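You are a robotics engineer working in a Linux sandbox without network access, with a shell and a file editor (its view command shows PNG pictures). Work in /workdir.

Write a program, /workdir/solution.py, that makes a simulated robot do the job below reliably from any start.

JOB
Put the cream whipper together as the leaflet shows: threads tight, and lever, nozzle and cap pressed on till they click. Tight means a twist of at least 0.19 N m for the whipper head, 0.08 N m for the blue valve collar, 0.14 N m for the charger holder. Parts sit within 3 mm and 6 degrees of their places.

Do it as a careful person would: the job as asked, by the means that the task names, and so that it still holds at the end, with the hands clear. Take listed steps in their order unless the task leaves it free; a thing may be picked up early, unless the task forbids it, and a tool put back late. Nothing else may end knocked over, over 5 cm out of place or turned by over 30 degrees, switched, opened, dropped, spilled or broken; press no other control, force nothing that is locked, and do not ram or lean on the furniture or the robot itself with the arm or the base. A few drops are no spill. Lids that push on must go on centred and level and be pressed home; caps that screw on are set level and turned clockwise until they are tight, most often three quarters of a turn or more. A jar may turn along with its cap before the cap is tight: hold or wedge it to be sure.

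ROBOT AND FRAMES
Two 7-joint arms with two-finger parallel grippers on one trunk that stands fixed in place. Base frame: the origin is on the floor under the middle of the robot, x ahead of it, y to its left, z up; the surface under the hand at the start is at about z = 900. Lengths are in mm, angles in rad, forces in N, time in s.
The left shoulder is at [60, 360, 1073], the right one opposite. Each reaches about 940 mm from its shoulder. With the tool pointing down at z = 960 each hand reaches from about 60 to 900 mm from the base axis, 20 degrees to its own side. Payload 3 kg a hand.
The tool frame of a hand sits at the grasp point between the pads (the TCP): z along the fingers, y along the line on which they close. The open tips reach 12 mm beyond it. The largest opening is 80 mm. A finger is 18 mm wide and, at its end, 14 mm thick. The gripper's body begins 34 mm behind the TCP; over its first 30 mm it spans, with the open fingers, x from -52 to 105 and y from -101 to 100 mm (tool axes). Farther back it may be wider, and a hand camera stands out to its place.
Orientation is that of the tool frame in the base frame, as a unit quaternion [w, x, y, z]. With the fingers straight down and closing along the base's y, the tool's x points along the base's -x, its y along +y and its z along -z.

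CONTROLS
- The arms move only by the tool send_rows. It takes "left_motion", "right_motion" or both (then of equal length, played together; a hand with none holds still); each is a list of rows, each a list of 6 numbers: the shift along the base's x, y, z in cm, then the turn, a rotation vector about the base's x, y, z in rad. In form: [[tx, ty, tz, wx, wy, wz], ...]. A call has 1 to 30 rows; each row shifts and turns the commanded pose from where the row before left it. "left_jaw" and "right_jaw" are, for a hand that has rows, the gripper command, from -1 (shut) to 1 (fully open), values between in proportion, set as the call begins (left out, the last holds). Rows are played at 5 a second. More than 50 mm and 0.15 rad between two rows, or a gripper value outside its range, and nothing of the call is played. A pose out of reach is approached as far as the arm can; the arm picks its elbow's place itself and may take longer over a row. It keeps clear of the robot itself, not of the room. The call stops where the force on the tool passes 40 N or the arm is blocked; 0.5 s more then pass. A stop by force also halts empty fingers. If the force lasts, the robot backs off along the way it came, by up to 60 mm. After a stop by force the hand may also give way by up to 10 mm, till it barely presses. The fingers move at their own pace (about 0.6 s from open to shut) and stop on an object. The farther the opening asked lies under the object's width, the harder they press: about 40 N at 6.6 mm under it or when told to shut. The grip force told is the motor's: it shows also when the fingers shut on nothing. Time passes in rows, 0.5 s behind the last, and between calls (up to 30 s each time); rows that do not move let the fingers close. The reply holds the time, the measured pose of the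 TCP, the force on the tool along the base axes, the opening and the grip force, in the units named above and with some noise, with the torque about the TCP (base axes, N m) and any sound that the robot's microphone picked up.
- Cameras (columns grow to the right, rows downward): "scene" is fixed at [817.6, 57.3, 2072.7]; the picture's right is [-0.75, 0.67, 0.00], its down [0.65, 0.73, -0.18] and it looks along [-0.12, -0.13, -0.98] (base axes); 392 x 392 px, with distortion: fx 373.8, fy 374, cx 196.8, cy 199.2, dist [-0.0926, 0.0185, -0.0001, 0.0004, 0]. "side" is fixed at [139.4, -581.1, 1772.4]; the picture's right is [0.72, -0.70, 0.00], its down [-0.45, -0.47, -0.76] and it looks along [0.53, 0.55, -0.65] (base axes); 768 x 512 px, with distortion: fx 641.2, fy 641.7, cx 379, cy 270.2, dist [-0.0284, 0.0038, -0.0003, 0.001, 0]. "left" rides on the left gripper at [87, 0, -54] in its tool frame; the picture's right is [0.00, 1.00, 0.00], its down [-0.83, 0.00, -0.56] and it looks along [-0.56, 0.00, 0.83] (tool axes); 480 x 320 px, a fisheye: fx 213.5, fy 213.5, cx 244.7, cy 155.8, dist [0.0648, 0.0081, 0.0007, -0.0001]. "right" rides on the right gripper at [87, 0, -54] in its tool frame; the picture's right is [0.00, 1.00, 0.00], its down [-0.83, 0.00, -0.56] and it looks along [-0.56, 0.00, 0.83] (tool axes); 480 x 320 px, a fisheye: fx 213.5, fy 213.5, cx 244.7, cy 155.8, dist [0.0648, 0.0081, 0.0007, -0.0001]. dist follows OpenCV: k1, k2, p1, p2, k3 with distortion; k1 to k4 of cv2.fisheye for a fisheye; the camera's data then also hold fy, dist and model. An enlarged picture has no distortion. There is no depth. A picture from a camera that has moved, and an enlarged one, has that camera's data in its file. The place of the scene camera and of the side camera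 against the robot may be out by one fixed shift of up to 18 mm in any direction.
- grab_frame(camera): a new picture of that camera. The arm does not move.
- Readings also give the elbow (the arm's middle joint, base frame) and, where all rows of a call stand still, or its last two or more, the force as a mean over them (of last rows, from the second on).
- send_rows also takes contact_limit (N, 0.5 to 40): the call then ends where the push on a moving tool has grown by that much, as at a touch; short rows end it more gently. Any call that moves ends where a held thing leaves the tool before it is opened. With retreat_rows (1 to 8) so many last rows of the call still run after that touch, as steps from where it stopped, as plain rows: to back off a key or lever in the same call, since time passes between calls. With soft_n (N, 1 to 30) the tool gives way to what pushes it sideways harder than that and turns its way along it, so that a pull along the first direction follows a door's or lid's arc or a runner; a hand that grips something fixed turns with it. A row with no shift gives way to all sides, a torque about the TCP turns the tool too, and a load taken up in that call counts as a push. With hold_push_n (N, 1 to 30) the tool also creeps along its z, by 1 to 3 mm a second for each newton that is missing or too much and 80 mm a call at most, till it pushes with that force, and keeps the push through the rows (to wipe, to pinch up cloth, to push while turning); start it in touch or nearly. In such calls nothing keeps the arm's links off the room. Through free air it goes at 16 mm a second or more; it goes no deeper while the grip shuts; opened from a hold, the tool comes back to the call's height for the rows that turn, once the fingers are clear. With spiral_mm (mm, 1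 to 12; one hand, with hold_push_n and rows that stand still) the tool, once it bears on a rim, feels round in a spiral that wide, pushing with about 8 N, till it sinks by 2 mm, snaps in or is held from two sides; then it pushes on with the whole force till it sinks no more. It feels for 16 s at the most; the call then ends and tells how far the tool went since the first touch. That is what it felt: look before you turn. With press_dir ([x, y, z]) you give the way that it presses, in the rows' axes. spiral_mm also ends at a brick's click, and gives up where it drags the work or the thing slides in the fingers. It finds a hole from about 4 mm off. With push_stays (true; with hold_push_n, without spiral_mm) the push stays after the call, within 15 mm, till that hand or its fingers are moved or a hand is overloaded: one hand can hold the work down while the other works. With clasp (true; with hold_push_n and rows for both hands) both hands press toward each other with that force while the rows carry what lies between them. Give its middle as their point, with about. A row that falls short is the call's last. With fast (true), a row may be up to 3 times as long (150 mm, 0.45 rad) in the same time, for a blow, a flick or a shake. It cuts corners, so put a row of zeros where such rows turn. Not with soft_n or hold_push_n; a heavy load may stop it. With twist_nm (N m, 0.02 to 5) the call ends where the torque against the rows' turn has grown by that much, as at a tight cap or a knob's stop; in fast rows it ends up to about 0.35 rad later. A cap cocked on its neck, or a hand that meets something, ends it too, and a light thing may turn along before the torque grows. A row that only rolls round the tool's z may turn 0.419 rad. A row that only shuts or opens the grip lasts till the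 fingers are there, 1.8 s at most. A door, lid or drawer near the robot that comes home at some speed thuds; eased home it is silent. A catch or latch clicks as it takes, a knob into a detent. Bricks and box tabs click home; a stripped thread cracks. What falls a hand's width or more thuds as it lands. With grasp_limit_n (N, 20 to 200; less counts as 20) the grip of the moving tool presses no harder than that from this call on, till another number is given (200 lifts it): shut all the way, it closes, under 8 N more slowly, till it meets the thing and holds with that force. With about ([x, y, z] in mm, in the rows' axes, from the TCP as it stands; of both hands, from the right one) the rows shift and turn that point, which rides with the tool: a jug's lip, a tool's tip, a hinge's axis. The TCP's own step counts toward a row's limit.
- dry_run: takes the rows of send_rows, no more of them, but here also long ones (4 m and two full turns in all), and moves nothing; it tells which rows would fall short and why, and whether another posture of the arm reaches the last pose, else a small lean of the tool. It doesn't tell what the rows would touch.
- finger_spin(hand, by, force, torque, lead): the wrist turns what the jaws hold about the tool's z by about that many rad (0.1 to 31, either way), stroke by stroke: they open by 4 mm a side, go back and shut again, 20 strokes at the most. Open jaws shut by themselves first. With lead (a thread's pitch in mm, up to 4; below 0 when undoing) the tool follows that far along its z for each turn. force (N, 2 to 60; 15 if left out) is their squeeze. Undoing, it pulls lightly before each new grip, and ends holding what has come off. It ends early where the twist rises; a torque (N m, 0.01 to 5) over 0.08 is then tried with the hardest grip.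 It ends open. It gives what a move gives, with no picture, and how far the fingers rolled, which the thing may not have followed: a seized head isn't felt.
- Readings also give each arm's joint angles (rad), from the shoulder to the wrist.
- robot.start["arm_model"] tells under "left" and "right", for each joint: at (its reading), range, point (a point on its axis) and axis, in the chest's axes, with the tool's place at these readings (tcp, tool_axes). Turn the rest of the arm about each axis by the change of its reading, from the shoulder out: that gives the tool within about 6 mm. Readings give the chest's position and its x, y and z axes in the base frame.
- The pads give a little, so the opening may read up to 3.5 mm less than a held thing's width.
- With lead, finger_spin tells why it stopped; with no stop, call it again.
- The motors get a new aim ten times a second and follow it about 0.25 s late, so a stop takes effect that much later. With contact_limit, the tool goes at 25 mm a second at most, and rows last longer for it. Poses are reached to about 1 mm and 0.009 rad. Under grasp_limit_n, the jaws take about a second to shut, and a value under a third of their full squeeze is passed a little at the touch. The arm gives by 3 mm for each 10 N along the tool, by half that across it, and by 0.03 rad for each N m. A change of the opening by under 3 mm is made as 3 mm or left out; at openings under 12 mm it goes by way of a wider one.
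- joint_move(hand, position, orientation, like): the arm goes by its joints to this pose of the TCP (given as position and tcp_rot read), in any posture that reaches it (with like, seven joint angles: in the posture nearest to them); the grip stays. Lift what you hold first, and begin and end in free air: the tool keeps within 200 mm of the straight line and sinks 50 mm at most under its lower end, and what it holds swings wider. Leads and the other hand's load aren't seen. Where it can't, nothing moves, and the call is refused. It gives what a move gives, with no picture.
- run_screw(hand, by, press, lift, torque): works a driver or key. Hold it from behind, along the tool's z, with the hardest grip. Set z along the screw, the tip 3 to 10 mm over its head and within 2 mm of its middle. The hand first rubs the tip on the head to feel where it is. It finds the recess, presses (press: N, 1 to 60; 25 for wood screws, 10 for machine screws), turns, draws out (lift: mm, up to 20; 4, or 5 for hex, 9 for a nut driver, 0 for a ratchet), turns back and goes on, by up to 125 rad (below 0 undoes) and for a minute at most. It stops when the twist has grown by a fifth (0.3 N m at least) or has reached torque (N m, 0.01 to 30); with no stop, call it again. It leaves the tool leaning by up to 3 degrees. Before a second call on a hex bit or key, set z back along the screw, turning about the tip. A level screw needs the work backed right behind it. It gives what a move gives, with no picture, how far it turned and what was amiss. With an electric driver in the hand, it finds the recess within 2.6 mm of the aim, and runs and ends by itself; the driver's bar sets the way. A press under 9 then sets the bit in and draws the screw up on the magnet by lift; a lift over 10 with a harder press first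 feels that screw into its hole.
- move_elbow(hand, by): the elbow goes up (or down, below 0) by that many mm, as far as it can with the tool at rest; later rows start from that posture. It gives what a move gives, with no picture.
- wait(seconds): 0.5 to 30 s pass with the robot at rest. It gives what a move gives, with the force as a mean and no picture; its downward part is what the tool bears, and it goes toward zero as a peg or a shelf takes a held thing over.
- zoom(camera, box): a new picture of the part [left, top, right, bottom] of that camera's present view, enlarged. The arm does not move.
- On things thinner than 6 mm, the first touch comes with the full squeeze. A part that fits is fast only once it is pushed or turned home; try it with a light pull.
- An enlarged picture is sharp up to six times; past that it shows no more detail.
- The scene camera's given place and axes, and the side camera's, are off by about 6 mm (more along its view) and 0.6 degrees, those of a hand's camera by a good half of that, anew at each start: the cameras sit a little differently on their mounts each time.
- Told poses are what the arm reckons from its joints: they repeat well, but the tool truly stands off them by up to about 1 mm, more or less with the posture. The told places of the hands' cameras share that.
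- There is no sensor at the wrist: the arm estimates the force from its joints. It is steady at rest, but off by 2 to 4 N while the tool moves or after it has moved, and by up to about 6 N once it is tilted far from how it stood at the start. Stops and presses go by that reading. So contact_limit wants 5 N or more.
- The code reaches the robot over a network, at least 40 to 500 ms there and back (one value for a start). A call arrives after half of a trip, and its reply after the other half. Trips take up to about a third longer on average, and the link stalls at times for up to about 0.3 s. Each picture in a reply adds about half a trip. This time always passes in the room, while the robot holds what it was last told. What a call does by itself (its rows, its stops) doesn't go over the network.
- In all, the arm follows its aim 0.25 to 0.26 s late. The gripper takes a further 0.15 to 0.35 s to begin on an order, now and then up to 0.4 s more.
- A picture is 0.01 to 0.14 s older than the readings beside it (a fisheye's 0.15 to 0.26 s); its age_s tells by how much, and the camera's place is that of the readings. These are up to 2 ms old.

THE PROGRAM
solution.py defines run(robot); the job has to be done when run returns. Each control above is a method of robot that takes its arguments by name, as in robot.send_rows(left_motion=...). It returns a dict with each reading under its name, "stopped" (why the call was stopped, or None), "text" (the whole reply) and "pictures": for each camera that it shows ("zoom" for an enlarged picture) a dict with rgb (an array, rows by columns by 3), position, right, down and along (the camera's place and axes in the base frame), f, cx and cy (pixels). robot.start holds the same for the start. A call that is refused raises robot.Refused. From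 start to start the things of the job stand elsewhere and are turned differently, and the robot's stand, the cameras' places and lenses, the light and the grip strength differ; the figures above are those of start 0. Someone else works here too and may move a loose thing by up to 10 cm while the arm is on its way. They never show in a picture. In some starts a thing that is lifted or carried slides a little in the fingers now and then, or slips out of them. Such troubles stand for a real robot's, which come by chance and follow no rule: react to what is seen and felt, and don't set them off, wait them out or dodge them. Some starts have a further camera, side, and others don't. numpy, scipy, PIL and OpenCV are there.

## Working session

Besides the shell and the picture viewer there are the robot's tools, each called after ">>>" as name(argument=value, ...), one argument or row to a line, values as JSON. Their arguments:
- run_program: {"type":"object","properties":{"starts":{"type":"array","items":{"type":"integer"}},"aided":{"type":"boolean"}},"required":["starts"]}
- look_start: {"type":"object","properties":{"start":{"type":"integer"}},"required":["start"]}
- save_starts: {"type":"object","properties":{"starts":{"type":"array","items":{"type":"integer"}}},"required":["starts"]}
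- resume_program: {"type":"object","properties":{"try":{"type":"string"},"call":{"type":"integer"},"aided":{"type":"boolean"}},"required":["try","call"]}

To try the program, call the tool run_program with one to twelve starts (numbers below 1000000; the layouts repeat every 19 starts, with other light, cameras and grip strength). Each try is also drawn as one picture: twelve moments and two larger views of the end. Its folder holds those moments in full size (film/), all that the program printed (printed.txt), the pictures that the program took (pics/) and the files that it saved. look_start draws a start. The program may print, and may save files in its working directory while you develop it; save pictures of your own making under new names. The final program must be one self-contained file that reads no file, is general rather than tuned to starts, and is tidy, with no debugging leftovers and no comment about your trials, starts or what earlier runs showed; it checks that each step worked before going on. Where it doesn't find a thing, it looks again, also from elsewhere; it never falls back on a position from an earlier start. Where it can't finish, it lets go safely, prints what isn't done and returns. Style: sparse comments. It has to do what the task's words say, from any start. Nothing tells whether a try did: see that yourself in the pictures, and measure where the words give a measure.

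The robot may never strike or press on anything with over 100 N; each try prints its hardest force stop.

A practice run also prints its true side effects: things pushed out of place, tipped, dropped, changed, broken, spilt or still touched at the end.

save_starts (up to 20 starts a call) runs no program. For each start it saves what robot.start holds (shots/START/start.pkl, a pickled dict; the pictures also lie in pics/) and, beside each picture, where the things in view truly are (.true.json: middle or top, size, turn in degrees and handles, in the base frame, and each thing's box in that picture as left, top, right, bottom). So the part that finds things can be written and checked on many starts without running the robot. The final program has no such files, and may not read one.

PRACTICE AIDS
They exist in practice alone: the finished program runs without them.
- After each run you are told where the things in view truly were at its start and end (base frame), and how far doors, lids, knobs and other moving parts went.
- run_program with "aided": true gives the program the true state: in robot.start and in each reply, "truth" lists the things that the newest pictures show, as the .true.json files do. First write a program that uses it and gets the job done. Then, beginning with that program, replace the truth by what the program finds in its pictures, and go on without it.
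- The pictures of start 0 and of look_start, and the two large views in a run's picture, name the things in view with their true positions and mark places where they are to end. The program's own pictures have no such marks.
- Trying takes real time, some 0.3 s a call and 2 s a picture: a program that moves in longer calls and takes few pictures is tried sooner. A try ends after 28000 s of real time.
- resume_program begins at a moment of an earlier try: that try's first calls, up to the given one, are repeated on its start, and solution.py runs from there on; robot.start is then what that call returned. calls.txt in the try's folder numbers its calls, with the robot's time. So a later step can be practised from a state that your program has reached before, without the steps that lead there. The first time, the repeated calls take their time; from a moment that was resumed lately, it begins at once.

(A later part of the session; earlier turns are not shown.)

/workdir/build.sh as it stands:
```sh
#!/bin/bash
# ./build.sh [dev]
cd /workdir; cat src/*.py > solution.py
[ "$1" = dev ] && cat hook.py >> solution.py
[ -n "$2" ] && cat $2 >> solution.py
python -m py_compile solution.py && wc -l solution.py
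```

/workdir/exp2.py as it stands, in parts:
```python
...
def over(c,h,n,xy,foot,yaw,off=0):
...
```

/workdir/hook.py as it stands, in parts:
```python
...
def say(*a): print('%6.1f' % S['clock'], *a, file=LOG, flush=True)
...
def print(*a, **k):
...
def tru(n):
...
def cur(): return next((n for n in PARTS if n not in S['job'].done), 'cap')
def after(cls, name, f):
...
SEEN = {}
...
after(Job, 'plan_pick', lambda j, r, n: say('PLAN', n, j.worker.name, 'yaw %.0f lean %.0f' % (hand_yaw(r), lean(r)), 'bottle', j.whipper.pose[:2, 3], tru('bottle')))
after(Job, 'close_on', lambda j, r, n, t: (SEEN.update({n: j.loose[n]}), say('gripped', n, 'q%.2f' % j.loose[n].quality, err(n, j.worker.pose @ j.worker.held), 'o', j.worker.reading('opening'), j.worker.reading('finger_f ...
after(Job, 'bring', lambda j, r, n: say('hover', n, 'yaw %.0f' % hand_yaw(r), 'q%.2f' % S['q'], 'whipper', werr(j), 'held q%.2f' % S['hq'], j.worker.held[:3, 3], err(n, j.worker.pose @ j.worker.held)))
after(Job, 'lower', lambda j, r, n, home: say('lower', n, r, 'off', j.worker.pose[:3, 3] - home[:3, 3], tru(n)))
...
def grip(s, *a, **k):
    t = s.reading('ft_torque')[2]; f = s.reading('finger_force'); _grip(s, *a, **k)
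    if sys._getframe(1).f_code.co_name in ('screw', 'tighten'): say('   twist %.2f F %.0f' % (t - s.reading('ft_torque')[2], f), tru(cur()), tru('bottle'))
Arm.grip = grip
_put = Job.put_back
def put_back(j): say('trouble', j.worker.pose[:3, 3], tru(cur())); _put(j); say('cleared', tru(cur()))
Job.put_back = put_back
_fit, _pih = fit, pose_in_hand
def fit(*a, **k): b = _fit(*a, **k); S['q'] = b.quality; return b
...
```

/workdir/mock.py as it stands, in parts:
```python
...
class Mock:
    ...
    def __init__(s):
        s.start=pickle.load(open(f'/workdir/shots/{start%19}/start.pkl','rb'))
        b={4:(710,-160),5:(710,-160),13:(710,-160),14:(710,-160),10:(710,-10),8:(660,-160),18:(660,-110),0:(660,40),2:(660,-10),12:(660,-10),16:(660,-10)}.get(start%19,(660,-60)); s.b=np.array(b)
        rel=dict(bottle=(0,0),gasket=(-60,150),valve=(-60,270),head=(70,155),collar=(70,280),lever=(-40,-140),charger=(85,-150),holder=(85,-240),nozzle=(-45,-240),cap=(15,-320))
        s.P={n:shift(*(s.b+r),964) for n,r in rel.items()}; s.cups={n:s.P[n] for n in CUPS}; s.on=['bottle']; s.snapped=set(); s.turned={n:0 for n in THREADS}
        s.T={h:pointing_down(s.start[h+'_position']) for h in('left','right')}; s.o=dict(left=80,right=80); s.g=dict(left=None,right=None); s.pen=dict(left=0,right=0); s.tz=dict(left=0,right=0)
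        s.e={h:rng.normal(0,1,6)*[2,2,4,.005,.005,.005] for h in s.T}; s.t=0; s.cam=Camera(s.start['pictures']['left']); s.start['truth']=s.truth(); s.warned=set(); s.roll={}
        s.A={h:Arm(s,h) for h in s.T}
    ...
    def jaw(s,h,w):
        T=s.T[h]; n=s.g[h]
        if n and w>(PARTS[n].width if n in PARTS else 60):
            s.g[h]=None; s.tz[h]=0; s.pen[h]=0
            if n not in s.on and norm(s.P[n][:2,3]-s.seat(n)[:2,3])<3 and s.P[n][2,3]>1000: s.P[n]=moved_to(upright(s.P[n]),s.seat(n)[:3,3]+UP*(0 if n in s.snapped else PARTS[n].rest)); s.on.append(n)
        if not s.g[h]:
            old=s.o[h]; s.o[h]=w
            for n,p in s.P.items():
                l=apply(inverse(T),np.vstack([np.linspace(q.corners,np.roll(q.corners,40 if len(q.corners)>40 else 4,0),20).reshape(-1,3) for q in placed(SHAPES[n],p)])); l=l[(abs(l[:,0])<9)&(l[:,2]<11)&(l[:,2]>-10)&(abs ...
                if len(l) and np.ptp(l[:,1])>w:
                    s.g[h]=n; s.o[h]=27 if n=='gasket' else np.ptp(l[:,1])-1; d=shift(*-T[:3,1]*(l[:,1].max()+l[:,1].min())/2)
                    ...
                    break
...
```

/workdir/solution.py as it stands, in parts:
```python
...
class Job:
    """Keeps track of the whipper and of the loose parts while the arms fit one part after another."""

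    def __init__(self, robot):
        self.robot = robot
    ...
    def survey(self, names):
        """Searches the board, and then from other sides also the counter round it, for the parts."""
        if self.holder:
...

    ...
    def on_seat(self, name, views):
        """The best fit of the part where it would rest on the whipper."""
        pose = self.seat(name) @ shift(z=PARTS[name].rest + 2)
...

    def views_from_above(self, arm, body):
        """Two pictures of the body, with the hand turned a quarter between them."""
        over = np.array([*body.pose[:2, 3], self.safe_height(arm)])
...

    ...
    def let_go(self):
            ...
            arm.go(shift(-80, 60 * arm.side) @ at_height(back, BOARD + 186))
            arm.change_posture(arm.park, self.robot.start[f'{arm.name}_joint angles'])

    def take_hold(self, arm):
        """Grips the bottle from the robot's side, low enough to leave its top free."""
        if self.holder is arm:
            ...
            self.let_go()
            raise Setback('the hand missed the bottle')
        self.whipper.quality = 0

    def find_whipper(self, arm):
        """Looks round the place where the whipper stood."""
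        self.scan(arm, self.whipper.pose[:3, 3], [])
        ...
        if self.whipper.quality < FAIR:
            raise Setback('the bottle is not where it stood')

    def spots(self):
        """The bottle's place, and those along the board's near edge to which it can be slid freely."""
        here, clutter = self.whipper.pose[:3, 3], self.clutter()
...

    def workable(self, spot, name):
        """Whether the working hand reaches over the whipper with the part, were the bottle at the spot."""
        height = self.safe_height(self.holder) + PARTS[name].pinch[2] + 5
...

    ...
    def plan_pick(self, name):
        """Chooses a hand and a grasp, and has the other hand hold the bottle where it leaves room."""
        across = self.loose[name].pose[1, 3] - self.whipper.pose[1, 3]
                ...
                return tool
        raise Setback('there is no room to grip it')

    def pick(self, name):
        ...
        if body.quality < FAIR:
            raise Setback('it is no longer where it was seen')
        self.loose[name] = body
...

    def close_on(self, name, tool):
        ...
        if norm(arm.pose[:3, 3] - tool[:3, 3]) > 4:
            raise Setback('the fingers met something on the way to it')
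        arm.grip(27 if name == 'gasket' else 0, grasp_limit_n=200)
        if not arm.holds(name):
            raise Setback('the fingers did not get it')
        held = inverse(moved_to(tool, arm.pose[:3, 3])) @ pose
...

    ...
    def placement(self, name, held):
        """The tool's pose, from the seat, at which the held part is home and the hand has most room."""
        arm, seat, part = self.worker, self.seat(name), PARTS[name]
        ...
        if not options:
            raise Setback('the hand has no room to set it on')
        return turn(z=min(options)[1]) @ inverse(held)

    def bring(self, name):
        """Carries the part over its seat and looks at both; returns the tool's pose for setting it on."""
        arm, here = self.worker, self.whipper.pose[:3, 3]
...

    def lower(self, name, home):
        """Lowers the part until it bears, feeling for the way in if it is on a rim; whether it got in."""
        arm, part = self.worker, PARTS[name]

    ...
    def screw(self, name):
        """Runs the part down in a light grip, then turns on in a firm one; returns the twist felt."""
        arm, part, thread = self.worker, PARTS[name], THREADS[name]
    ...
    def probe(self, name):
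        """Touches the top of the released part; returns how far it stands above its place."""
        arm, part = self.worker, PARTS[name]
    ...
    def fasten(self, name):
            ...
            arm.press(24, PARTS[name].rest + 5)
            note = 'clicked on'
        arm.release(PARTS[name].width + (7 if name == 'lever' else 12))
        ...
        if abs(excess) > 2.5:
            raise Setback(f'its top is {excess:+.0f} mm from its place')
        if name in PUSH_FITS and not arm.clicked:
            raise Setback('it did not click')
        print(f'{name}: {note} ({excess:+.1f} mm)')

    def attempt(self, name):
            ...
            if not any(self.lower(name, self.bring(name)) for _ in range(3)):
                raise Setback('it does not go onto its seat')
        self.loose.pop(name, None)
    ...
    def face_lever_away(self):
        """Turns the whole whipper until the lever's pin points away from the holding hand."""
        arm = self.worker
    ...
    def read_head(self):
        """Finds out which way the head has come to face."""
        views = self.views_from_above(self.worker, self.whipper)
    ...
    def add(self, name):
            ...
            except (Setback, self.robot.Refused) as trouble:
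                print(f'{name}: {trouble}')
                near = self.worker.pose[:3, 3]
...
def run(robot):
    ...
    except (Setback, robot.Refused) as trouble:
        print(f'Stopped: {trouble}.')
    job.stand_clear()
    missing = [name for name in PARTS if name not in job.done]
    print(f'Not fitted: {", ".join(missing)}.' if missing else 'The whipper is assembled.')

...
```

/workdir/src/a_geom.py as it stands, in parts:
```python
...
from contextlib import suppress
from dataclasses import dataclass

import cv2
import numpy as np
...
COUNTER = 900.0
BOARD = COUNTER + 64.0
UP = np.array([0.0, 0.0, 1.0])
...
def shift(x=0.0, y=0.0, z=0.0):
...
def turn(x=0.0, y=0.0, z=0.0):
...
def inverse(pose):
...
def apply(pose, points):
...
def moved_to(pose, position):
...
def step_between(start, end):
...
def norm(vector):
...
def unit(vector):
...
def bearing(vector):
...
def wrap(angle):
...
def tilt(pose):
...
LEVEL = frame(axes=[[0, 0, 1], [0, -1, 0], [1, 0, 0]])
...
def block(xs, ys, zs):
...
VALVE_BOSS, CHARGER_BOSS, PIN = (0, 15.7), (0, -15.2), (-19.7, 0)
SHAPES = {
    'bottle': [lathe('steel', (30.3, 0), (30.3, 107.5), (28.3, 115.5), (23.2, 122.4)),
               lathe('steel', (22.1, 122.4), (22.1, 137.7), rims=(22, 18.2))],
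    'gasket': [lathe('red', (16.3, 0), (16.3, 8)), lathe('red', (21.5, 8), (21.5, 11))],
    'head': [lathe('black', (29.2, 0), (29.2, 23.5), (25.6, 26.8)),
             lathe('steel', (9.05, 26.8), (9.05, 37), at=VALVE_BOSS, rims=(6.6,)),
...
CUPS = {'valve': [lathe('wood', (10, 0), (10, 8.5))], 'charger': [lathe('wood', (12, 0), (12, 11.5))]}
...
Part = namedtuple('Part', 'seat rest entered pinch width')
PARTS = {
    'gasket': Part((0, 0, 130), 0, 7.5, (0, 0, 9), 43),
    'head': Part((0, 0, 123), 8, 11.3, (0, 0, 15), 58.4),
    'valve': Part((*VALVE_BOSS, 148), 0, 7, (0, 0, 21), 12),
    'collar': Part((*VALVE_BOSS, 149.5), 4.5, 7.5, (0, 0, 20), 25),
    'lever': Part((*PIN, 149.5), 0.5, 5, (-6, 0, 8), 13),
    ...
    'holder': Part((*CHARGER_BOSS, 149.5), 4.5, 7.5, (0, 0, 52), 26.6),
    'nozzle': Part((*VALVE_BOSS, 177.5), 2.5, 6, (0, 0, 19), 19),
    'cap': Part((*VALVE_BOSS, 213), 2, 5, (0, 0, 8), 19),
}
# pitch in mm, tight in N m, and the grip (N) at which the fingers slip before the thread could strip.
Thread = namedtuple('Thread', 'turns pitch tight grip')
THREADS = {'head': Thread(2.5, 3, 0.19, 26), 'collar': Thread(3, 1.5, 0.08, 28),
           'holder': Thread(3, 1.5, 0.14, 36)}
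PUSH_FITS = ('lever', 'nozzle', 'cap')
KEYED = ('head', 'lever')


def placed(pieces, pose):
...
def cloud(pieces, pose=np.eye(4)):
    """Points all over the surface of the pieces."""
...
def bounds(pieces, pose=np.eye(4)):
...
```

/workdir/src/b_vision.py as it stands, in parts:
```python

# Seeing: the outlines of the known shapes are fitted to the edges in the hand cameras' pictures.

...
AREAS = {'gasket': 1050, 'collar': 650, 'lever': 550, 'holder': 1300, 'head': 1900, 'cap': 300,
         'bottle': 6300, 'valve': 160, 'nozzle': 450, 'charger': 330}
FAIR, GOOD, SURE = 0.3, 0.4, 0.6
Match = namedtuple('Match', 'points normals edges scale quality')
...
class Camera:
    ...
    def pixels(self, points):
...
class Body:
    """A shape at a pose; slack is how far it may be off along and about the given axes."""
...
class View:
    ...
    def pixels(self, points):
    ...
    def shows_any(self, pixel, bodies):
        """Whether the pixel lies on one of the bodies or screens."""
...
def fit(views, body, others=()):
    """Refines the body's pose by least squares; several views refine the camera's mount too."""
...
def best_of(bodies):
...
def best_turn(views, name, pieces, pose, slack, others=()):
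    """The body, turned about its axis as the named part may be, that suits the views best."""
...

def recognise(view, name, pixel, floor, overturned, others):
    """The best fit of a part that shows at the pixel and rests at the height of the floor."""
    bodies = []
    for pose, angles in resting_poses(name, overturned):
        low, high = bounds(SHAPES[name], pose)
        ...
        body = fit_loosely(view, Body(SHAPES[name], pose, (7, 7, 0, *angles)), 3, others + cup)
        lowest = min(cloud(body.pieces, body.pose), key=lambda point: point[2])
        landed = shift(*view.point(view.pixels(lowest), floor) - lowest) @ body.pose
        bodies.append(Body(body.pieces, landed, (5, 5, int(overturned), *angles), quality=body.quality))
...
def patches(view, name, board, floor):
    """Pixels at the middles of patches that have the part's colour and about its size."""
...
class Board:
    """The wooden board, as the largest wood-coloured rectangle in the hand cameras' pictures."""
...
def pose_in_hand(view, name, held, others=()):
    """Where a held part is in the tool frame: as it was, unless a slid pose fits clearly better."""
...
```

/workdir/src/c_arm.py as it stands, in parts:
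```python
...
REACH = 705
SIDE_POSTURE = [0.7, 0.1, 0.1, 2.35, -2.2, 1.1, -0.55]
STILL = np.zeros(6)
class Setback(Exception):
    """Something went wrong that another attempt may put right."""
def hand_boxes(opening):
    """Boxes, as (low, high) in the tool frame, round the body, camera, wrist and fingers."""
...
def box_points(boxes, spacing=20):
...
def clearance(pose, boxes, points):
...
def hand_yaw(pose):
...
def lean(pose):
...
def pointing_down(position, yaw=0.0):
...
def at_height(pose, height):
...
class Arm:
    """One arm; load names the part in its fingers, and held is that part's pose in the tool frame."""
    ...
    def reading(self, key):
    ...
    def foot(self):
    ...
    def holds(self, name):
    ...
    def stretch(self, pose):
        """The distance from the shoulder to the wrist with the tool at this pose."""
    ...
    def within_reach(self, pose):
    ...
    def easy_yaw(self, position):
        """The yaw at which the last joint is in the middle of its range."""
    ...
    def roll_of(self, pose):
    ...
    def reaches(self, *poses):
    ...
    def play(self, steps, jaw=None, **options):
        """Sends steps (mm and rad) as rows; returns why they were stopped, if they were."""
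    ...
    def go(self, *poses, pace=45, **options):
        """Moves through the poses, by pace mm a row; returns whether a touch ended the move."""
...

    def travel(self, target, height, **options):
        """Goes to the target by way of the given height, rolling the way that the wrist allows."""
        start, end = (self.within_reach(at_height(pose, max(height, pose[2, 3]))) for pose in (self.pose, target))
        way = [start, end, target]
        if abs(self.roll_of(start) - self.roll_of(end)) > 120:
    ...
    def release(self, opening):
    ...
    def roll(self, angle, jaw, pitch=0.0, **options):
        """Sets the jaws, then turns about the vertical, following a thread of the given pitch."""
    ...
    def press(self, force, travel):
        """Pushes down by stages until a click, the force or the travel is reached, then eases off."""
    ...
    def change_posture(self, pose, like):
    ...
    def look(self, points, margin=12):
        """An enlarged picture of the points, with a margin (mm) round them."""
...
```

View /workdir/runs/013_start20/film.png

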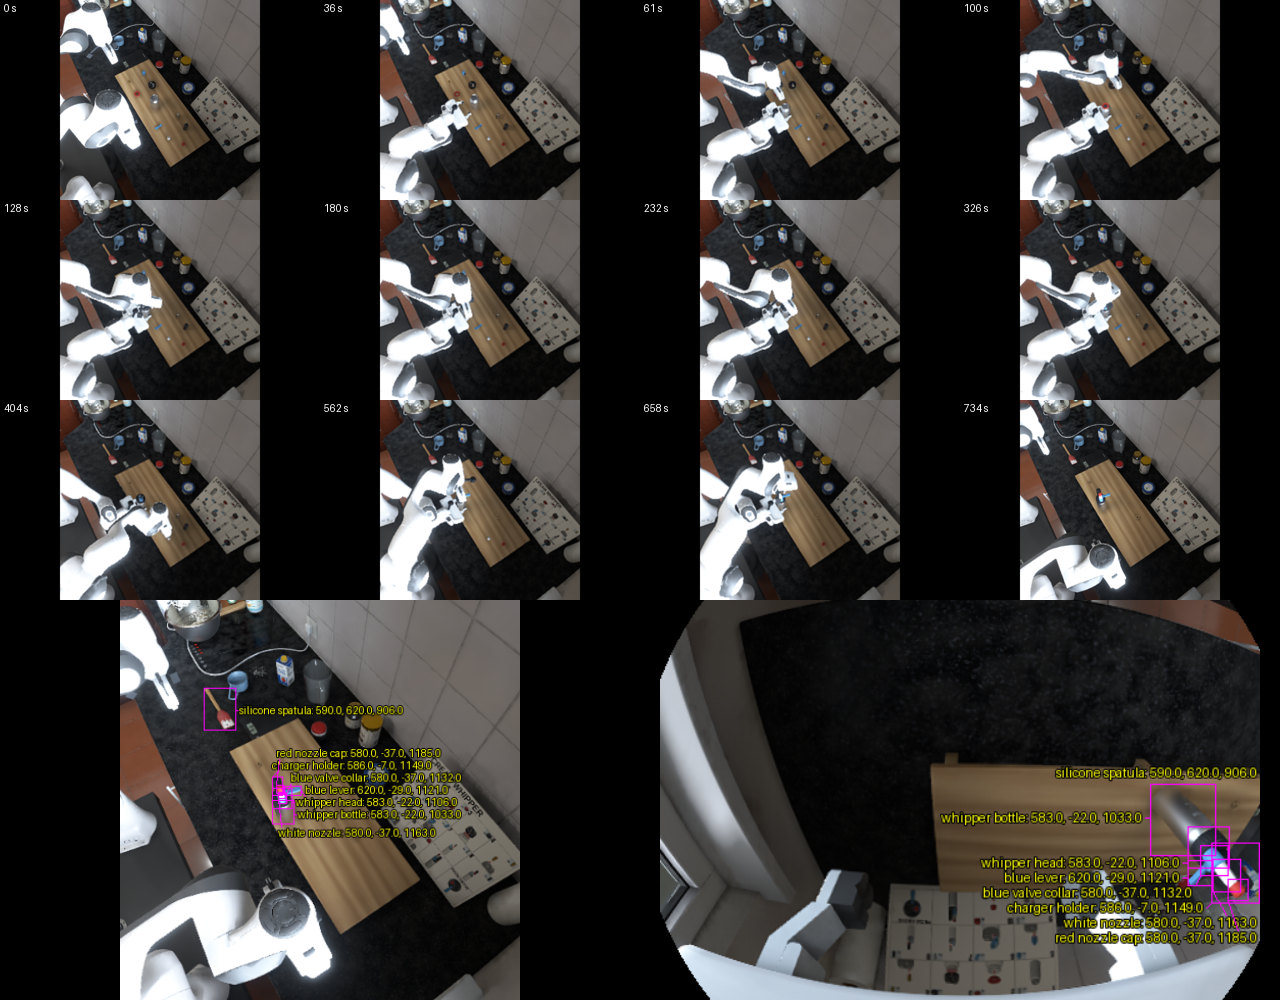

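```bash
cd /workdir && cp -r src tmp/src013 && python - <<'E'
import re
def sub(f,a,b,n=1):
    s=open(f).read(); assert s.count(a)>=1,(f,a); open(f,'w').write(s.replace(a,b) if n==0 else s.replace(a,b,n))
g='src/a_geom.py'
sub(g,"""    'nozzle': Part((*VALVE_BOSS, 177.5), 2.5, 6, (0, 0, 19), 19),""","""    'nozzle': Part((*VALVE_BOSS, 177.5), 4, 7.5, (0, 0, 19), 19),""")
sub(g,"""# pitch in mm, tight in N m, and the grip (N) at which the fingers slip before the thread could strip.
Thread = namedtuple('Thread', 'turns pitch tight grip')
THREADS = {'head': Thread(2.5, 3, 0.19, 26), 'collar': Thread(3, 1.5, 0.08, 28),
           'holder': Thread(3, 1.5, 0.14, 36)}
PUSH_FITS = ('lever', 'nozzle', 'cap')
KEYED = ('head', 'lever')
""","""Thread = namedtuple('Thread', 'turns pitch tight')
THREADS = {'head': Thread(2.5, 3, 0.19), 'collar': Thread(3, 1.5, 0.08), 'holder': Thread(3, 1.5, 0.14)}
PUSH_FITS = ('lever', 'nozzle', 'cap')
KEYED = ('head', 'lever')
FLAT = ('gasket', 'head', 'lever')
""")
a='src/c_arm.py'
sub(a,'''    def travel(self, target, height, **options):
        """Goes to the target by way of the given height, rolling the way that the wrist allows."""
        start, end = (self.within_reach(at_height(pose, max(height, pose[2, 3]))) for pose in (self.pose, target))
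''','''    def over(self, pose, ceiling):
        """The pose, at the height at which the hand and its load are just above the ceiling."""
        points = box_points(hand_boxes(80), 300)
        if self.load:
            points = np.r_[points, cloud(SHAPES[self.load], self.held)]
        return shift(z=ceiling - apply(pose, points)[:, 2].min()) @ pose

    def raised(self, pose, ceiling):
        return self.within_reach(at_height(pose, max(pose[2, 3], self.over(pose, ceiling)[2, 3])))

    def travel(self, target, ceiling, **options):
        """Goes to the target above the ceiling, rolling the way that the wrist allows."""
        start, end = self.raised(self.pose, ceiling), self.raised(target, ceiling)
''')
E
cat > src/d_job.py <<'E'


# The job.

HOLD_HEIGHT = BOARD + 55
BOTTLE_BOX = np.array([((-55, -31, -29), (200, 31, 33))])
SLANTS = range(-42, 43, 6)
MOST_SKEW = 57
# In this grip (N) the fingers slip on a tight part before its thread could strip.
TIGHTENING_GRIP = 32


def hold_pose(position):
    return moved_to(LEVEL, (position[0] - 2, position[1], HOLD_HEIGHT))


def grasps(name, pose, floor):
    """Tool poses that pinch the part across its axis, each with its skew against that axis."""
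    pinch = apply(pose, PARTS[name].pinch)
    if name == 'lever':
        yaws = bearing(pose[:3, 0]) + np.array([0, 180])
    else:
        yaws = bearing(pose[:3, 2]) + np.array([0, 180]) if 12 < tilt(pose) < 168 else range(0, 360, 15)
    for yaw, slant in product(yaws, SLANTS):
        tool = pointing_down(pinch, yaw) @ turn(y=slant) @ shift(z=-6)
        tips = apply(tool, block((-9, 9), [0], [12]))[:, 2].min()
        skew = lean(inverse(tool) @ pose)
        if skew < MOST_SKEW or name not in FLAT:
            yield skew, shift(z=max(floor + 2 - tips, 0)) @ tool


class Job:
    """Keeps track of the whipper and of the loose parts while the arms fit one part after another."""

    def __init__(self, robot):
        self.robot = robot
        self.arms = [Arm(robot, 'left'), Arm(robot, 'right')]
        self.board = Board([robot.start['pictures'][arm.name] for arm in self.arms])
        self.loose, self.cups, self.done = {}, [], []
        self.whipper, self.taken_from = None, None
        self.worker, self.holder = self.arms[0], None

    @property
    def ceiling(self):
        """A height above the holding hand, the whipper and the next part, unless that is in the hand."""
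        names = list(PARTS)[:len(self.done) + (not self.worker.load)]
        tops = [PARTS[name].seat[2] + PARTS[name].rest + bounds(SHAPES[name])[1][2] for name in names]
        return max(HOLD_HEIGHT + 105, BOARD + max(tops, default=0)) + 20

    def seat(self, name):
        return self.whipper.pose @ shift(*PARTS[name].seat)

    def bodies(self, but=None):
        loose = [body for name, body in self.loose.items() if name != but]
        return loose + [self.whipper] * bool(self.whipper)

    def clutter(self, but=None):
        bodies = [body for name, body in self.loose.items() if name != but] + self.cups
        return np.vstack([np.zeros((0, 3))] + [cloud(body.pieces, body.pose)[::3] for body in bodies])

    def station(self):
        """Points on the whipper and on the hand that holds it."""
        hand = apply(hold_pose(self.whipper.pose[:3, 3]), box_points(hand_boxes(60)))
        return np.r_[cloud(self.whipper.pieces, self.whipper.pose)[::3], hand]

    # Finding things.

    def overview(self, arm, spot, yaw=0.0):
        pose = pointing_down((*spot[:2], BOARD + 246), yaw) @ shift(x=60)
        arm.travel(arm.raised(pose, self.ceiling), self.ceiling, jaw=80)
        return arm.view((95, 5, 395, 205))

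    def scan(self, arm, spot, names, yaw, floors):
        """Looks down at the area round the spot for the named parts; a single one may have fallen over."""
        wide, views = self.overview(arm, spot, yaw), {}
        for floor, name in product(floors, AREAS):
            if name not in names or name in self.loose:
                continue
            found = []
            for pixel in patches(wide, name, self.board, floor):
                if wide.shows_any(pixel, self.bodies()):
                    continue
                point, key = wide.point(pixel, floor), tuple(pixel // 20)
                if key not in views:
                    views[key] = arm.look([point], 130 if name == 'bottle' else 95)
                found += [recognise(views[key], name, point, overturned, self.bodies() + self.cups)
                          for overturned in {False, len(names) == 1}]
            if found and best_of(found).quality > (GOOD if name in ('bottle', 'head', 'valve') else SURE):
                self.loose[name] = best_of(found)

    def survey(self, names):
        """Searches the board, and then from other sides also the counter round it, for the parts."""
        if self.holder:
            self.withdraw(self.worker)
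            self.let_go()
        for ahead, yaw in ((0, 0), (-150, 0), (0, 60), (100, -30)):
            floors = (BOARD, COUNTER) if ahead and len(names) == 1 else (BOARD,)
            for arm, offsets in zip(self.arms, ((0.6,), (0, -0.6))):
                for offset in offsets:
                    if any(name not in self.loose for name in names):
                        spot = apply(self.board.pose, (ahead, offset * self.board.half[1], 0))
                        self.scan(arm, spot, names, -yaw * arm.side, floors)
                self.withdraw(arm)

    def find(self, name, near):
        """Looks for a part that has gone astray: where it was last, on its seat, then everywhere."""
        if near is not None:
            self.scan(self.worker, near, [name], 0, (BOARD, COUNTER))
            if name not in self.loose and self.holder and norm(near[:2] - self.seat(name)[:2, 3]) < 80:
                body = self.on_seat(name, self.views_from_above(self.worker, self.whipper))
                if body.quality > GOOD:
                    self.loose[name] = body
            if name not in self.loose:
                self.scan(self.worker, near, [name], -100 * self.worker.side, (BOARD, COUNTER))
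        if name not in self.loose:
            self.survey([name])
        return name in self.loose

    def on_seat(self, name, views):
        """The best fit of the part where it would rest on the whipper."""
        pose = self.seat(name) @ shift(z=PARTS[name].rest + 2)
        return best_turn(views, name, SHAPES[name], pose, (2, 2, 4, 3, 3), [self.whipper])

    def views_from_above(self, arm, body):
        """Two pictures of the body, with the hand turned a quarter between them."""
        poses = [arm.raised(pointing_down(body.pose[:3, 3], yaw - 15 * arm.side), self.ceiling)
                 for yaw in (-50, 50)]
        points, views = cloud(body.pieces, body.pose), []
        for pose in sorted(poses, key=lambda pose: abs(arm.roll_of(pose) - arm.roll_of(arm.pose))):
            arm.travel(pose, self.ceiling, jaw=80)
            views.append(arm.look(points[points[:, 2] > points[:, 2].max() - 110], 20))
        return views

    def inspect(self, arm, views=None):
        """Measures where the whipper stands and how its head is turned; returns whether it was seen."""
        views = views or self.views_from_above(arm, self.whipper)
        slack = (3, 3, 0, 0, 0, 4) if self.holder and arm.camera.calibrated else (6, 6, 0, 0, 0, 4)
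        body = fit(views, Body(self.whipper.pieces, self.whipper.pose, slack))
        self.whipper.quality = body.quality
        if body.quality > FAIR:
            self.whipper.pose = body.pose
        return body.quality > FAIR

    def find_whipper(self, arm):
        """Looks round the place where the whipper stood."""
        stood = self.whipper.pose
        wide, offsets = self.overview(arm, stood[:3, 3]), np.arange(-100, 101, 25)
        tries = [fit([wide], Body(self.whipper.pieces, shift(*offset) @ stood, (10, 10, 0, 0, 0, 10)))
                 for offset in block(offsets, offsets, [0]) if norm(offset) < 115]
        for body in sorted(tries, key=lambda body: -body.quality)[:3]:
            self.whipper.pose = body.pose
            if self.inspect(arm):
                return
        self.whipper.pose = stood
        raise Setback('the bottle is not where it stood')

    # Holding the bottle.

    def withdraw(self, arm):
        if norm(step_between(arm.pose, arm.park)) > 10:
            arm.travel(arm.park, self.ceiling)

    def let_go(self):
        arm = self.holder
        if arm:
            arm.release(80)
            back = hold_pose(self.whipper.pose[:3, 3]) @ shift(2, 0, -70)
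            arm.go(at_height(back, max(back[2, 3], arm.pose[2, 3])), pace=20)
            arm.go(shift(-80, 60 * arm.side) @ at_height(back, BOARD + 186))
            arm.change_posture(arm.park, self.robot.start[f'{arm.name}_joint angles'])
            self.holder = None

    def take_hold(self, arm):
        """Grips the bottle from the robot's side, low enough to leave its top free."""
        if self.holder is arm and abs(arm.reading('opening') - 59) < 4:
            return
        self.let_go()
        self.withdraw(self.worker)
        if not self.inspect(arm):
            self.find_whipper(arm)
        hold = hold_pose(self.whipper.pose[:3, 3])
        ready = at_height(hold, BOARD + 186) @ shift(z=-150)
        arm.travel(pointing_down(ready[:3, 3] + (0, 100 * arm.side, 100)), self.ceiling)
        arm.change_posture(ready, SIDE_POSTURE)
        self.holder = arm
        if not arm.go(hold @ shift(z=-70), pace=10, contact_limit=15):
            view = arm.look(cloud(self.whipper.pieces, self.whipper.pose))
            still_there = fit([view], Body(self.whipper.pieces, self.whipper.pose)).quality > FAIR
            if still_there and not arm.go(hold, pace=5, contact_limit=10):
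                arm.grip(0, grasp_limit_n=200)
        if abs(arm.reading('opening') - 59) > 4:
            self.let_go()
            raise Setback('the hand missed the bottle')
        self.whipper.quality = 0

    def spots(self):
        """The bottle's place, and those along the board's near edge to which it can be slid freely."""
        here, clutter = self.whipper.pose[:3, 3], self.clutter()
        if any(body.pose[2, 3] > HOLD_HEIGHT for body in self.loose.values()):
            return [here]
        boxes = np.r_[hand_boxes(60), BOTTLE_BOX]
        least = min(clearance(hold_pose(here), boxes, clutter) - 1, 10)
        along = np.arange(100 - self.board.half[1], self.board.half[1] - 100, 15)
        edge = apply(self.board.pose, block([55 - self.board.half[0]], along, [0]))
        return [here] + [spot for spot in edge if self.holder.stretch(hold_pose(spot)) < REACH - 80
                         and all(clearance(hold_pose(point), boxes, clutter) > least
                                 for point in np.linspace(here, spot, int(norm(spot - here) / 15) + 2))]

    def workable(self, spot, name):
        """Whether the working hand reaches over the whipper with the part, were the bottle at the spot."""
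        height = max(bounds(self.whipper.pieces, self.whipper.pose)[1][2], HOLD_HEIGHT + 105)
        return self.worker.stretch(pointing_down((*spot[:2], height + PARTS[name].pinch[2] + 35))) < REACH - 25

    def slide_bottle(self, spot):
        arm, way = self.holder, spot - self.whipper.pose[:3, 3]
        if norm(way) > 1:
            start = at_height(moved_to(LEVEL, arm.pose[:3, 3]), HOLD_HEIGHT)
            end = shift(*way[:2]) @ start
            try:
                arm.go(shift(z=3) @ start, shift(z=3) @ end, end, pace=20)
            finally:
                self.whipper.pose = shift(*step_between(start, arm.pose)[:2]) @ self.whipper.pose
                self.whipper.quality = 0
            arm.grip(65)
            arm.grip(0)

    # Picking up.

    def room(self, arm, name, tool, obstacles):
        """The open hand's clearance at a pose low over the board; negative where it cannot be."""
        boxes = hand_boxes(PARTS[name].width + 16)
        hand = apply(tool, box_points(boxes[:3], 40))
        if arm.reaches(tool, tool @ shift(z=-40)) and (hand[:, 2] > self.board.floor(hand) + 3).all():
            return clearance(tool, boxes, obstacles)
        return -1

    def possible_grasps(self, arm, name, pose, obstacles):
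        """The arm's grasps of the part as (cost, tool pose); the plain grasp costs least."""
        found = []
        for skew, tool in grasps(name, pose, self.board.floor(pose[:3, 3])):
            room = self.room(arm, name, tool, obstacles)
            if room > 1:
                cost = 10 * skew + 500 * (skew > MOST_SKEW) + abs(hand_yaw(tool)) / 5 + 10 * max(5 - room, 0)
                found.append((cost, tool))
        return sorted(found, key=lambda grasp: grasp[0])

    def plan_pick(self, name):
        """Chooses a hand and a grasp, and has the other hand hold the bottle where it leaves room."""
        pose, choices = self.loose[name].pose, []
        across = pose[1, 3] - self.whipper.pose[1, 3]
        for arm, other in (self.arms, self.arms[::-1]):
            options = self.possible_grasps(arm, name, pose, self.clutter(but=name))
            if options:
                choices.append((options[0][0] - arm.side * across + 150 * (arm is self.holder), arm, other, options))
        if not choices:
            raise Setback('no hand can grip it the way it lies')
        _, self.worker, other, options = min(choices, key=lambda choice: choice[0])
        self.take_hold(other)
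        here, station = self.whipper.pose[:3, 3], self.station()
        spots = [(min(norm(spot - here), 20 + norm(spot - here) / 10) + 40 * (not self.workable(spot, name)), spot)
                 for spot in self.spots()]
        plans = [(cost + effort, tool, spot) for cost, tool in options for effort, spot in spots]
        boxes = hand_boxes(PARTS[name].width + 16)
        for margin, (_, tool, spot) in product((10, 0), sorted(plans, key=lambda plan: plan[0])):
            way_in = (tool, tool @ shift(z=-40), shift(z=80) @ tool @ shift(z=-40))
            if all(clearance(pose, boxes, station + spot - here) > margin for pose in way_in):
                self.slide_bottle(spot)
                return tool
        raise Setback('there is no room to grip it')

    def pick(self, name):
        tool = self.plan_pick(name)
        arm, seen = self.worker, self.loose[name]
        if self.whipper.quality < FAIR and self.workable(self.whipper.pose[:3, 3], name):
            self.inspect(arm)
        views = [] if arm.camera.calibrated else self.views_from_above(arm, seen)
        near, floor = tool @ shift(z=-40), self.board.floor(seen.pose[:3, 3])
        arm.travel(near if floor == BOARD else arm.raised(near, self.ceiling), self.ceiling,
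                   jaw=PARTS[name].width + 16)
        if floor < BOARD and arm.go(near, pace=5, contact_limit=8):
            raise Setback('something on the counter is in the way')
        views.append(arm.look(cloud(seen.pieces, seen.pose), 18))
        body = fit(views, Body(seen.pieces, seen.pose, seen.slack), self.bodies(but=name) + self.cups)
        options = [pose for _, pose in grasps(name, body.pose, floor)]
        if body.quality < FAIR or not options:
            raise Setback('it is no longer where it was seen')
        self.close_on(name, body.pose, min(options, key=lambda pose: norm(step_between(tool, pose)[3:])))
        arm.go(shift(z=25) @ arm.pose, pace=12)

    def close_on(self, name, pose, tool):
        arm = self.worker
        arm.go(tool @ shift(z=-28))
        arm.go(tool @ shift(z=-6), pace=5, contact_limit=9)
        arm.go(tool, pace=3, contact_limit=8)
        if norm(arm.pose[:3, 3] - tool[:3, 3]) > 4:
            raise Setback('the fingers met something on the way to it')
        arm.grip(27 if name == 'gasket' else 0, grasp_limit_n=200)
        if not arm.holds(name):
            raise Setback('the fingers did not get it')
        held = inverse(moved_to(tool, arm.pose[:3, 3])) @ pose
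        arm.load, arm.held, arm.clicked = name, shift(y=-apply(held, PARTS[name].pinch)[1]) @ held, False
        self.taken_from = pose
        del self.loose[name]

    def better_place(self, name):
        """A free place to lay the held part down, turned so that the hand can grip it as needed."""
        arm, obstacles = self.worker, np.r_[self.clutter(), self.station()]
        grid = block(*(np.arange(70 - half, half - 69, 30) for half in self.board.half), [0])
        spots = sorted(apply(self.board.pose, grid),
                       key=lambda spot: norm(spot - arm.shoulder) / 5 - min(norm(obstacles - spot).min(), 140))
        slants = sorted(SLANTS, key=lambda slant: abs(tilt(turn(y=slant) @ arm.held) - 90))
        for slant, spot, yaw in product(slants[:5], spots[:30], range(0, 360, 30)):
            pose = pointing_down(spot, -yaw * arm.side) @ turn(y=slant) @ arm.held
            pose = shift(z=BOARD - bounds(SHAPES[name], pose)[0][2]) @ pose
            if self.room(arm, name, pose @ inverse(arm.held), obstacles) > 5:
                options = self.possible_grasps(arm, name, pose, obstacles)
                if options and lean(inverse(options[0][1]) @ pose) < max(MOST_SKEW, tilt(pose) - 36):
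                    return pose
        raise Setback('there is no room to turn it round')

    def set_down(self, name, pose):
        """Sets the part down at the pose if it is in the hand, and lifts the open hand clear."""
        arm = self.worker
        if arm.load:
            tool = pose @ inverse(arm.held)
            arm.travel(shift(z=25) @ tool, self.ceiling)
            arm.go(shift(z=-2) @ tool, pace=3, contact_limit=7)
        arm.release(max(arm.reading('opening'), PARTS[name].width + 12))
        arm.go(arm.within_reach(shift(z=25) @ arm.pose), pace=12)

    # Fitting.

    def placement(self, name, held):
        """The tool's pose, from the seat, at which the held part is home and the hand has most room."""
        arm, seat, part = self.worker, self.seat(name), PARTS[name]
        station, boxes = self.station(), hand_boxes(part.width + 7)
        options = []
        for spin in [0] if name == 'lever' else range(0, 360, 15):
            tool = shift(z=part.entered) @ seat @ turn(z=spin) @ inverse(held)
            righted = pointing_down(tool[:3, 3], hand_yaw(tool)) if name in THREADS else tool
            room = min(clearance(pose, boxes, station) for pose in (tool, righted))
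            if room > -1 and arm.reaches(arm.over(tool, self.ceiling)):
                inward = -tool[:2, 2] @ unit(tool[:2, 3] - arm.shoulder[:2])
                options.append((abs(hand_yaw(tool)) / 30 - min(room, 8) + 6 * inward, spin))
        if not options:
            raise Setback('the hand has no room to set it on')
        return turn(z=min(options)[1]) @ inverse(held)

    def bring(self, name):
        """Carries the part over its seat and looks at both; returns the tool's pose for setting it on."""
        arm, here = self.worker, self.whipper.pose[:3, 3]
        if not self.workable(here, name):
            arm.go(arm.raised(arm.pose, self.ceiling), pace=30)
            spots = sorted(self.spots(), key=lambda spot: norm(spot - here))
            self.slide_bottle(next((spot for spot in spots if self.workable(spot, name)), here))
        for _ in range(3):
            placement = self.placement(name, arm.held)
            arm.travel(arm.over(self.seat(name) @ placement, self.ceiling), self.ceiling)
            view = arm.look(cloud(SHAPES[name], arm.pose @ shift(z=8) @ arm.held), 18)
            held, _ = pose_in_hand(view, name, arm.held, [self.whipper])
            if held is arm.held:
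                break
            arm.held = held
        load = Body(SHAPES[name], view.tool @ arm.held)
        points = cloud(self.whipper.pieces, self.whipper.pose)
        slack = (1, 1, 0, 0, 0, 0.3) if self.whipper.quality > FAIR else (2, 2, 0, 0, 0, 1)
        view = arm.look(points[points[:, 2] > BOARD + 105])
        body = fit([view], Body(self.whipper.pieces, self.whipper.pose, slack), [load])
        if body.quality > FAIR:
            self.whipper.pose = body.pose
        return self.seat(name) @ placement

    def lower(self, name, home):
        """Lowers the part until it bears, feeling for the way in if it is on a rim; whether it got in."""
        arm, part = self.worker, PARTS[name]

        def entered():
            return arm.foot[2] - self.seat(name)[2, 3] < part.entered

        def touch(target, force):
            return arm.go(at_height(target, home[2, 3] - 8), pace=2, contact_limit=force)

        above = shift(z=part.entered + 10) @ home
        bears = arm.pose[2, 3] > above[2, 3] and arm.go(above, pace=4, contact_limit=8) or touch(home, 7)
        if bears and not entered():
            bears = touch(arm.pose, 10)
        if bears and not entered():
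            arm.play([STILL] * 3, hold_push_n=10, spiral_mm=3, press_dir=[0, 0, -1])
        return bears and entered()

    def screw(self, name):
        """Runs the part down in a light grip, then turns on in a firm one; returns the twist felt."""
        arm, part, thread = self.worker, PARTS[name], THREADS[name]
        centre = apply(self.seat(name), part.pinch) + (part.rest + 5) * UP
        middle, sweep = (0, 90) if name == 'head' else (arm.easy_yaw(centre) + 20 * arm.side, 220)
        loose = part.width + 7
        arm.release(loose)
        arm.go(pointing_down(centre, hand_yaw(arm.pose)), pace=5)
        start = pointing_down(centre, middle + sweep / 2)
        arm.roll(arm.roll_of(start) - arm.roll_of(arm.pose), loose)
        for _ in range(int(np.ceil((thread.turns + 0.25) * 360 / sweep))):
            arm.roll(-sweep, part.width - 3, thread.pitch)
            arm.roll(sweep, loose, thread.pitch)
        twists = []
        while len(twists) < 2 or len(twists) < 5 and max(twists) < thread.tight + 0.06:
            arm.roll(-18, 0, grasp_limit_n=TIGHTENING_GRIP)
            gripping = arm.reading('ft_torque')[2]
            arm.grip(loose)
            twists.append(gripping - arm.reading('ft_torque')[2])
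        return max(twists)

    def probe(self, name):
        """Touches the top of the released part; returns how far it stands above its place."""
        arm, part = self.worker, PARTS[name]
        top = bounds(SHAPES[name])[1][2]
        tool = self.seat(name) @ self.placement(name, inverse(pointing_down((part.pinch[0], 0, top + 12))))
        arm.go(shift(z=max(tool[2, 3] + 18 - arm.pose[2, 3], 20)) @ arm.pose, pace=15)
        arm.travel(shift(z=18) @ tool, self.ceiling)
        arm.grip(22 if name == 'gasket' else 0)
        arm.go(shift(z=-8) @ tool, pace=2, contact_limit=7)
        if name in PUSH_FITS and not arm.clicked and abs(arm.pose[2, 3] - tool[2, 3]) < part.entered:
            arm.press(30, 9)
        excess = arm.pose[2, 3] - tool[2, 3]
        arm.go(shift(z=20) @ arm.pose, pace=10)
        return excess

    def fasten(self, name):
        arm, part = self.worker, PARTS[name]
        note = 'clicked on' if name in PUSH_FITS else 'in place'
        if name in THREADS:
            felt = self.screw(name)
            if felt < THREADS[name].tight:
                raise Setback(f'the twist is only {felt:.2f} N m')
            note = f'tight at {felt:.2f} N m'
        elif name in PUSH_FITS and arm.load:
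            arm.press(24, part.rest + 5)
        arm.release(part.width + (7 if name == 'lever' else 12))
        excess = self.probe(name)
        if abs(excess) > 2.5:
            raise Setback(f'its top is {excess:+.0f} mm from its place')
        if name in PUSH_FITS and not arm.clicked:
            raise Setback('it did not click')
        print(f'{name}: {note} ({excess:+.1f} mm)')

    def attempt(self, name):
        offset = inverse(self.seat(name)) @ self.loose[name].pose
        askew = tilt(offset) > 6 or name == 'lever' and abs(bearing(offset[:3, 0])) > 4
        if askew or norm(offset[:3, 3]) > PARTS[name].rest + 3:
            self.pick(name)
            if lean(self.worker.held) > MOST_SKEW + 4:
                self.taken_from = self.better_place(name)
                raise Setback('it has to be gripped from another side')
            if not any(self.lower(name, self.bring(name)) for _ in range(3)):
                raise Setback('it does not go onto its seat')
        else:
            del self.loose[name]
            self.worker.travel(self.worker.over(pointing_down(self.seat(name)[:3, 3]), self.ceiling), self.ceiling)
        self.fasten(name)

    def face_lever_away(self):
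        """Turns the whole whipper until the lever's pin points away from the holding hand."""
        arm = self.worker
        remaining = (bearing(self.whipper.pose[:3, 0]) - 180) % 360
        if abs(wrap(remaining)) > 20:
            tool = pointing_down(apply(self.seat('head'), (0, 0, 26)), 45)
            arm.travel(tool, self.ceiling, jaw=72)
            self.holder.grip(64)
            strokes = int(remaining / 90) + 1
            for _ in range(strokes):
                arm.roll(-remaining / strokes, 54)
                arm.roll(remaining / strokes, 68)
            self.holder.grip(0)
            self.read_head()

    def read_head(self):
        """Finds out which way the head has come to face."""
        views = self.views_from_above(self.worker, self.whipper)
        self.whipper = best_turn(views, 'head', self.whipper.pieces, self.whipper.pose, (1.5, 1.5, 0, 0, 0))
        self.inspect(self.worker, views)

    def add(self, name):
        """Fits one part, trying again after setbacks."""
        near = None
        self.worker.clicked = False
        for _ in range(8):
            try:
                if name not in self.loose and not self.find(name, near):
                    break
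                self.attempt(name)
                return
            except (Setback, self.robot.Refused) as trouble:
                print(f'{name}: {trouble}')
                with suppress(Setback, self.robot.Refused):
                    if self.worker is self.holder:
                        self.let_go()
                    else:
                        self.set_down(name, self.taken_from)
                near = self.loose.pop(name, self.worker).pose[:3, 3]
        raise Setback(f'the {name} could not be found or fitted')

    def assemble(self):
        self.survey(list(SHAPES))
        if 'bottle' not in self.loose:
            raise Setback('the bottle is nowhere to be seen')
        self.whipper = self.loose.pop('bottle')
        self.cups = [Body(CUPS[name], self.loose[name].pose) for name in CUPS if name in self.loose]
        for name, part in PARTS.items():
            self.add(name)
            self.done.append(name)
            self.whipper.pieces = self.whipper.pieces + placed(SHAPES[name], shift(*part.seat))
            if name == 'head':
                self.read_head()
                self.face_lever_away()
            else:
                self.inspect(self.worker)

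    def stand_clear(self):
        with suppress(Setback, self.robot.Refused):
            if self.worker.load:
                self.set_down(self.worker.load, self.taken_from)
            if self.worker is not self.holder:
                self.withdraw(self.worker)
        with suppress(Setback, self.robot.Refused):
            self.let_go()


def run(robot):
    job = Job(robot)
    try:
        job.assemble()
    except (Setback, robot.Refused) as trouble:
        print(f'Stopped: {trouble}.')
    job.stand_clear()
    missing = [name for name in PARTS if name not in job.done]
    print(f'Not fitted: {", ".join(missing)}.' if missing else 'The whipper is assembled.')
E
python - <<'E'
def sub(f,a,b,n=1):
    s=open(f).read(); assert s.count(a)>=1,(f,a); open(f,'w').write(s.replace(a,b) if n==0 else s.replace(a,b,n))
sub('/workdir/src/a_geom.py',"from dataclasses import dataclass\n","from dataclasses import dataclass\nfrom itertools import product\n")
v='/workdir/src/b_vision.py'
sub(v,'''def recognise(view, name, pixel, floor, overturned, others):
    """The best fit of a part that shows at the pixel and rests at the height of the floor."""
    bodies = []
''','''def recognise(view, name, point, overturned, others):
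    """The best fit of a part that shows in front of this point of the surface on which it rests."""
    pixel, floor, bodies = view.pixels(point), point[2], []
''')
sub(v,"key=lambda point: point[2])\n        landed","key=lambda corner: corner[2])\n        landed")
sub(v,"0.3, 0.4, 0.6","0.3, 0.45, 0.57")
h='/workdir/hook.py'
sub(h,"after(Job, 'close_on', lambda j, r, n, t: (SEEN.update({n: j.loose[n]}), say('gripped', n, 'q%.2f' % j.loose[n].quality,","after(Job, 'close_on', lambda j, r, n, p, t: (0, say('gripped', n, 'q%.2f' % S['q'], 'skew %.0f' % lean(j.worker.held),")
sub(h,"""_put = Job.put_back
def put_back(j): say('trouble', j.worker.pose[:3, 3], tru(cur())); _put(j); say('cleared', tru(cur()))
Job.put_back = put_back
""","""_put = Job.set_down
def set_down(j, n, p): say('trouble', j.worker.pose[:3, 3], tru(n)); _put(j, n, p); say('cleared', tru(n))
Job.set_down = set_down
_hold = Job.take_hold
def take_hold(j, arm):
    t = S['clock']
    try: _hold(j, arm)
    finally:
        if S['clock'] > t: say('hold', arm.name, 'q%.2f' % S['q'], arm.pose[:3, 3], tru('bottle'))
Job.take_hold = take_hold
""")
sub(h,"'yaw %.0f' % hand_yaw(r), 'q%.2f' % S['q']","'yaw %.0f lean %.0f' % (hand_yaw(r), lean(r)), 'q%.2f' % S['q']")
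m='/workdir/mock.py'
sub(m,"s.b=np.array(b)","s.b=np.array(eval(os.environ.get('B','b')))")
E
export PYTHONPATH=.:$PYTHONPATH OMP_NUM_THREADS=1 OPENBLAS_NUM_THREADS=1; ./build.sh dev; (python mock.py 4 > tmp/o4.txt 2>&1 &) ; python mock.py 1 0.5; sleep 5; cat tmp/o4.txt
```

```text
1361 solution.py
gasket: in place (+0.0 mm)
WARN hit head head [ 579.4  -89.9 1115. ] ['fasten', 'screw']
head: the twist is only 0.00 N m
WARN hands left head [ 579.4  -89.9 1115. ] ['set_down', 'set_down']
head: the twist is only 0.00 N m
head: the twist is only 0.00 N m
head: the twist is only 0.00 N m
head: the twist is only 0.00 N m
head: the twist is only 0.00 N m
head: the twist is only 0.00 N m
head: the twist is only 0.00 N m
Stopped: the head could not be found or fitted.
Not fitted: head, valve, collar, lever, charger, holder, nozzle, cap.
```

```bash
cd /workdir && cat > ed.py <<'E'
def sub(f,a,b,n=1):
    f={'g':'src/a_geom.py','v':'src/b_vision.py','a':'src/c_arm.py','j':'src/d_job.py','h':'hook.py','m':'mock.py'}.get(f,f); f='/workdir/'+f
    s=open(f).read(); assert s.count(a)>=1,(f,a); assert n==0 or s.count(a)==1,('many',a); open(f,'w').write(s.replace(a,b))
E
python - <<'E'
from ed import sub
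sub('j',"(0, 90) if name == 'head'","(0, 84) if name == 'head'")
sub('j',"arm.roll(-18, 0,","arm.roll(-16, 0,")
sub('m',"""            old=s.o[h]; s.o[h]=w
            for n,p in s.P.items():""","""            old=s.o[h]; s.o[h]=w
            for n,p in [(n,s.P[n]) for n in list(SHAPES)[::-1]]:""")
E
export PYTHONPATH=.:$PYTHONPATH OMP_NUM_THREADS=1 OPENBLAS_NUM_THREADS=1; pkill -f mock.py; ./build.sh dev; python mock.py 4 > tmp/o4.txt 2>&1 &  python mock.py 1 0.5; wait; cat tmp/o4.txt
```

```text
1361 solution.py
gasket: in place (+0.0 mm)
WARN hands left head [ 579.4  -89.9 1115. ] ['fasten', 'screw']
head: tight at 0.25 N m (+0.2 mm)
valve: in place (+0.2 mm)
landed collar [700.2  96.2 964. ] tilt 0.0 dir 0 bottle [579.1 -74.9]
collar: it slipped out of the fingers
collar: tight at 0.25 N m (+0.2 mm)
landed lever [ 645.3 -208.   964. ] tilt 0.0 dir 0 bottle [578.6 -29.9]
lever: it slipped out of the fingers
lever: no hand can grip it the way it lies
lever: no hand can grip it the way it lies
lever: no hand can grip it the way it lies
lever: no hand can grip it the way it lies
lever: no hand can grip it the way it lies
lever: no hand can grip it the way it lies
lever: no hand can grip it the way it lies
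Stopped: the lever could not be found or fitted.
Not fitted: lever, charger, holder, nozzle, cap.
gasket: in place (+0.2 mm)
WARN hands left head [ 624.  -36. 1115.] ['fasten', 'screw']
head: tight at 0.25 N m (+0.2 mm)
valve: in place (+0.2 mm)
collar: tight at 0.25 N m (+0.2 mm)
lever: clicked on (+0.2 mm)
charger: in place (+0.2 mm)
holder: tight at 0.25 N m (+0.2 mm)
nozzle: clicked on (+0.2 mm)
cap: clicked on (+0.2 mm)
The whipper is assembled.
```

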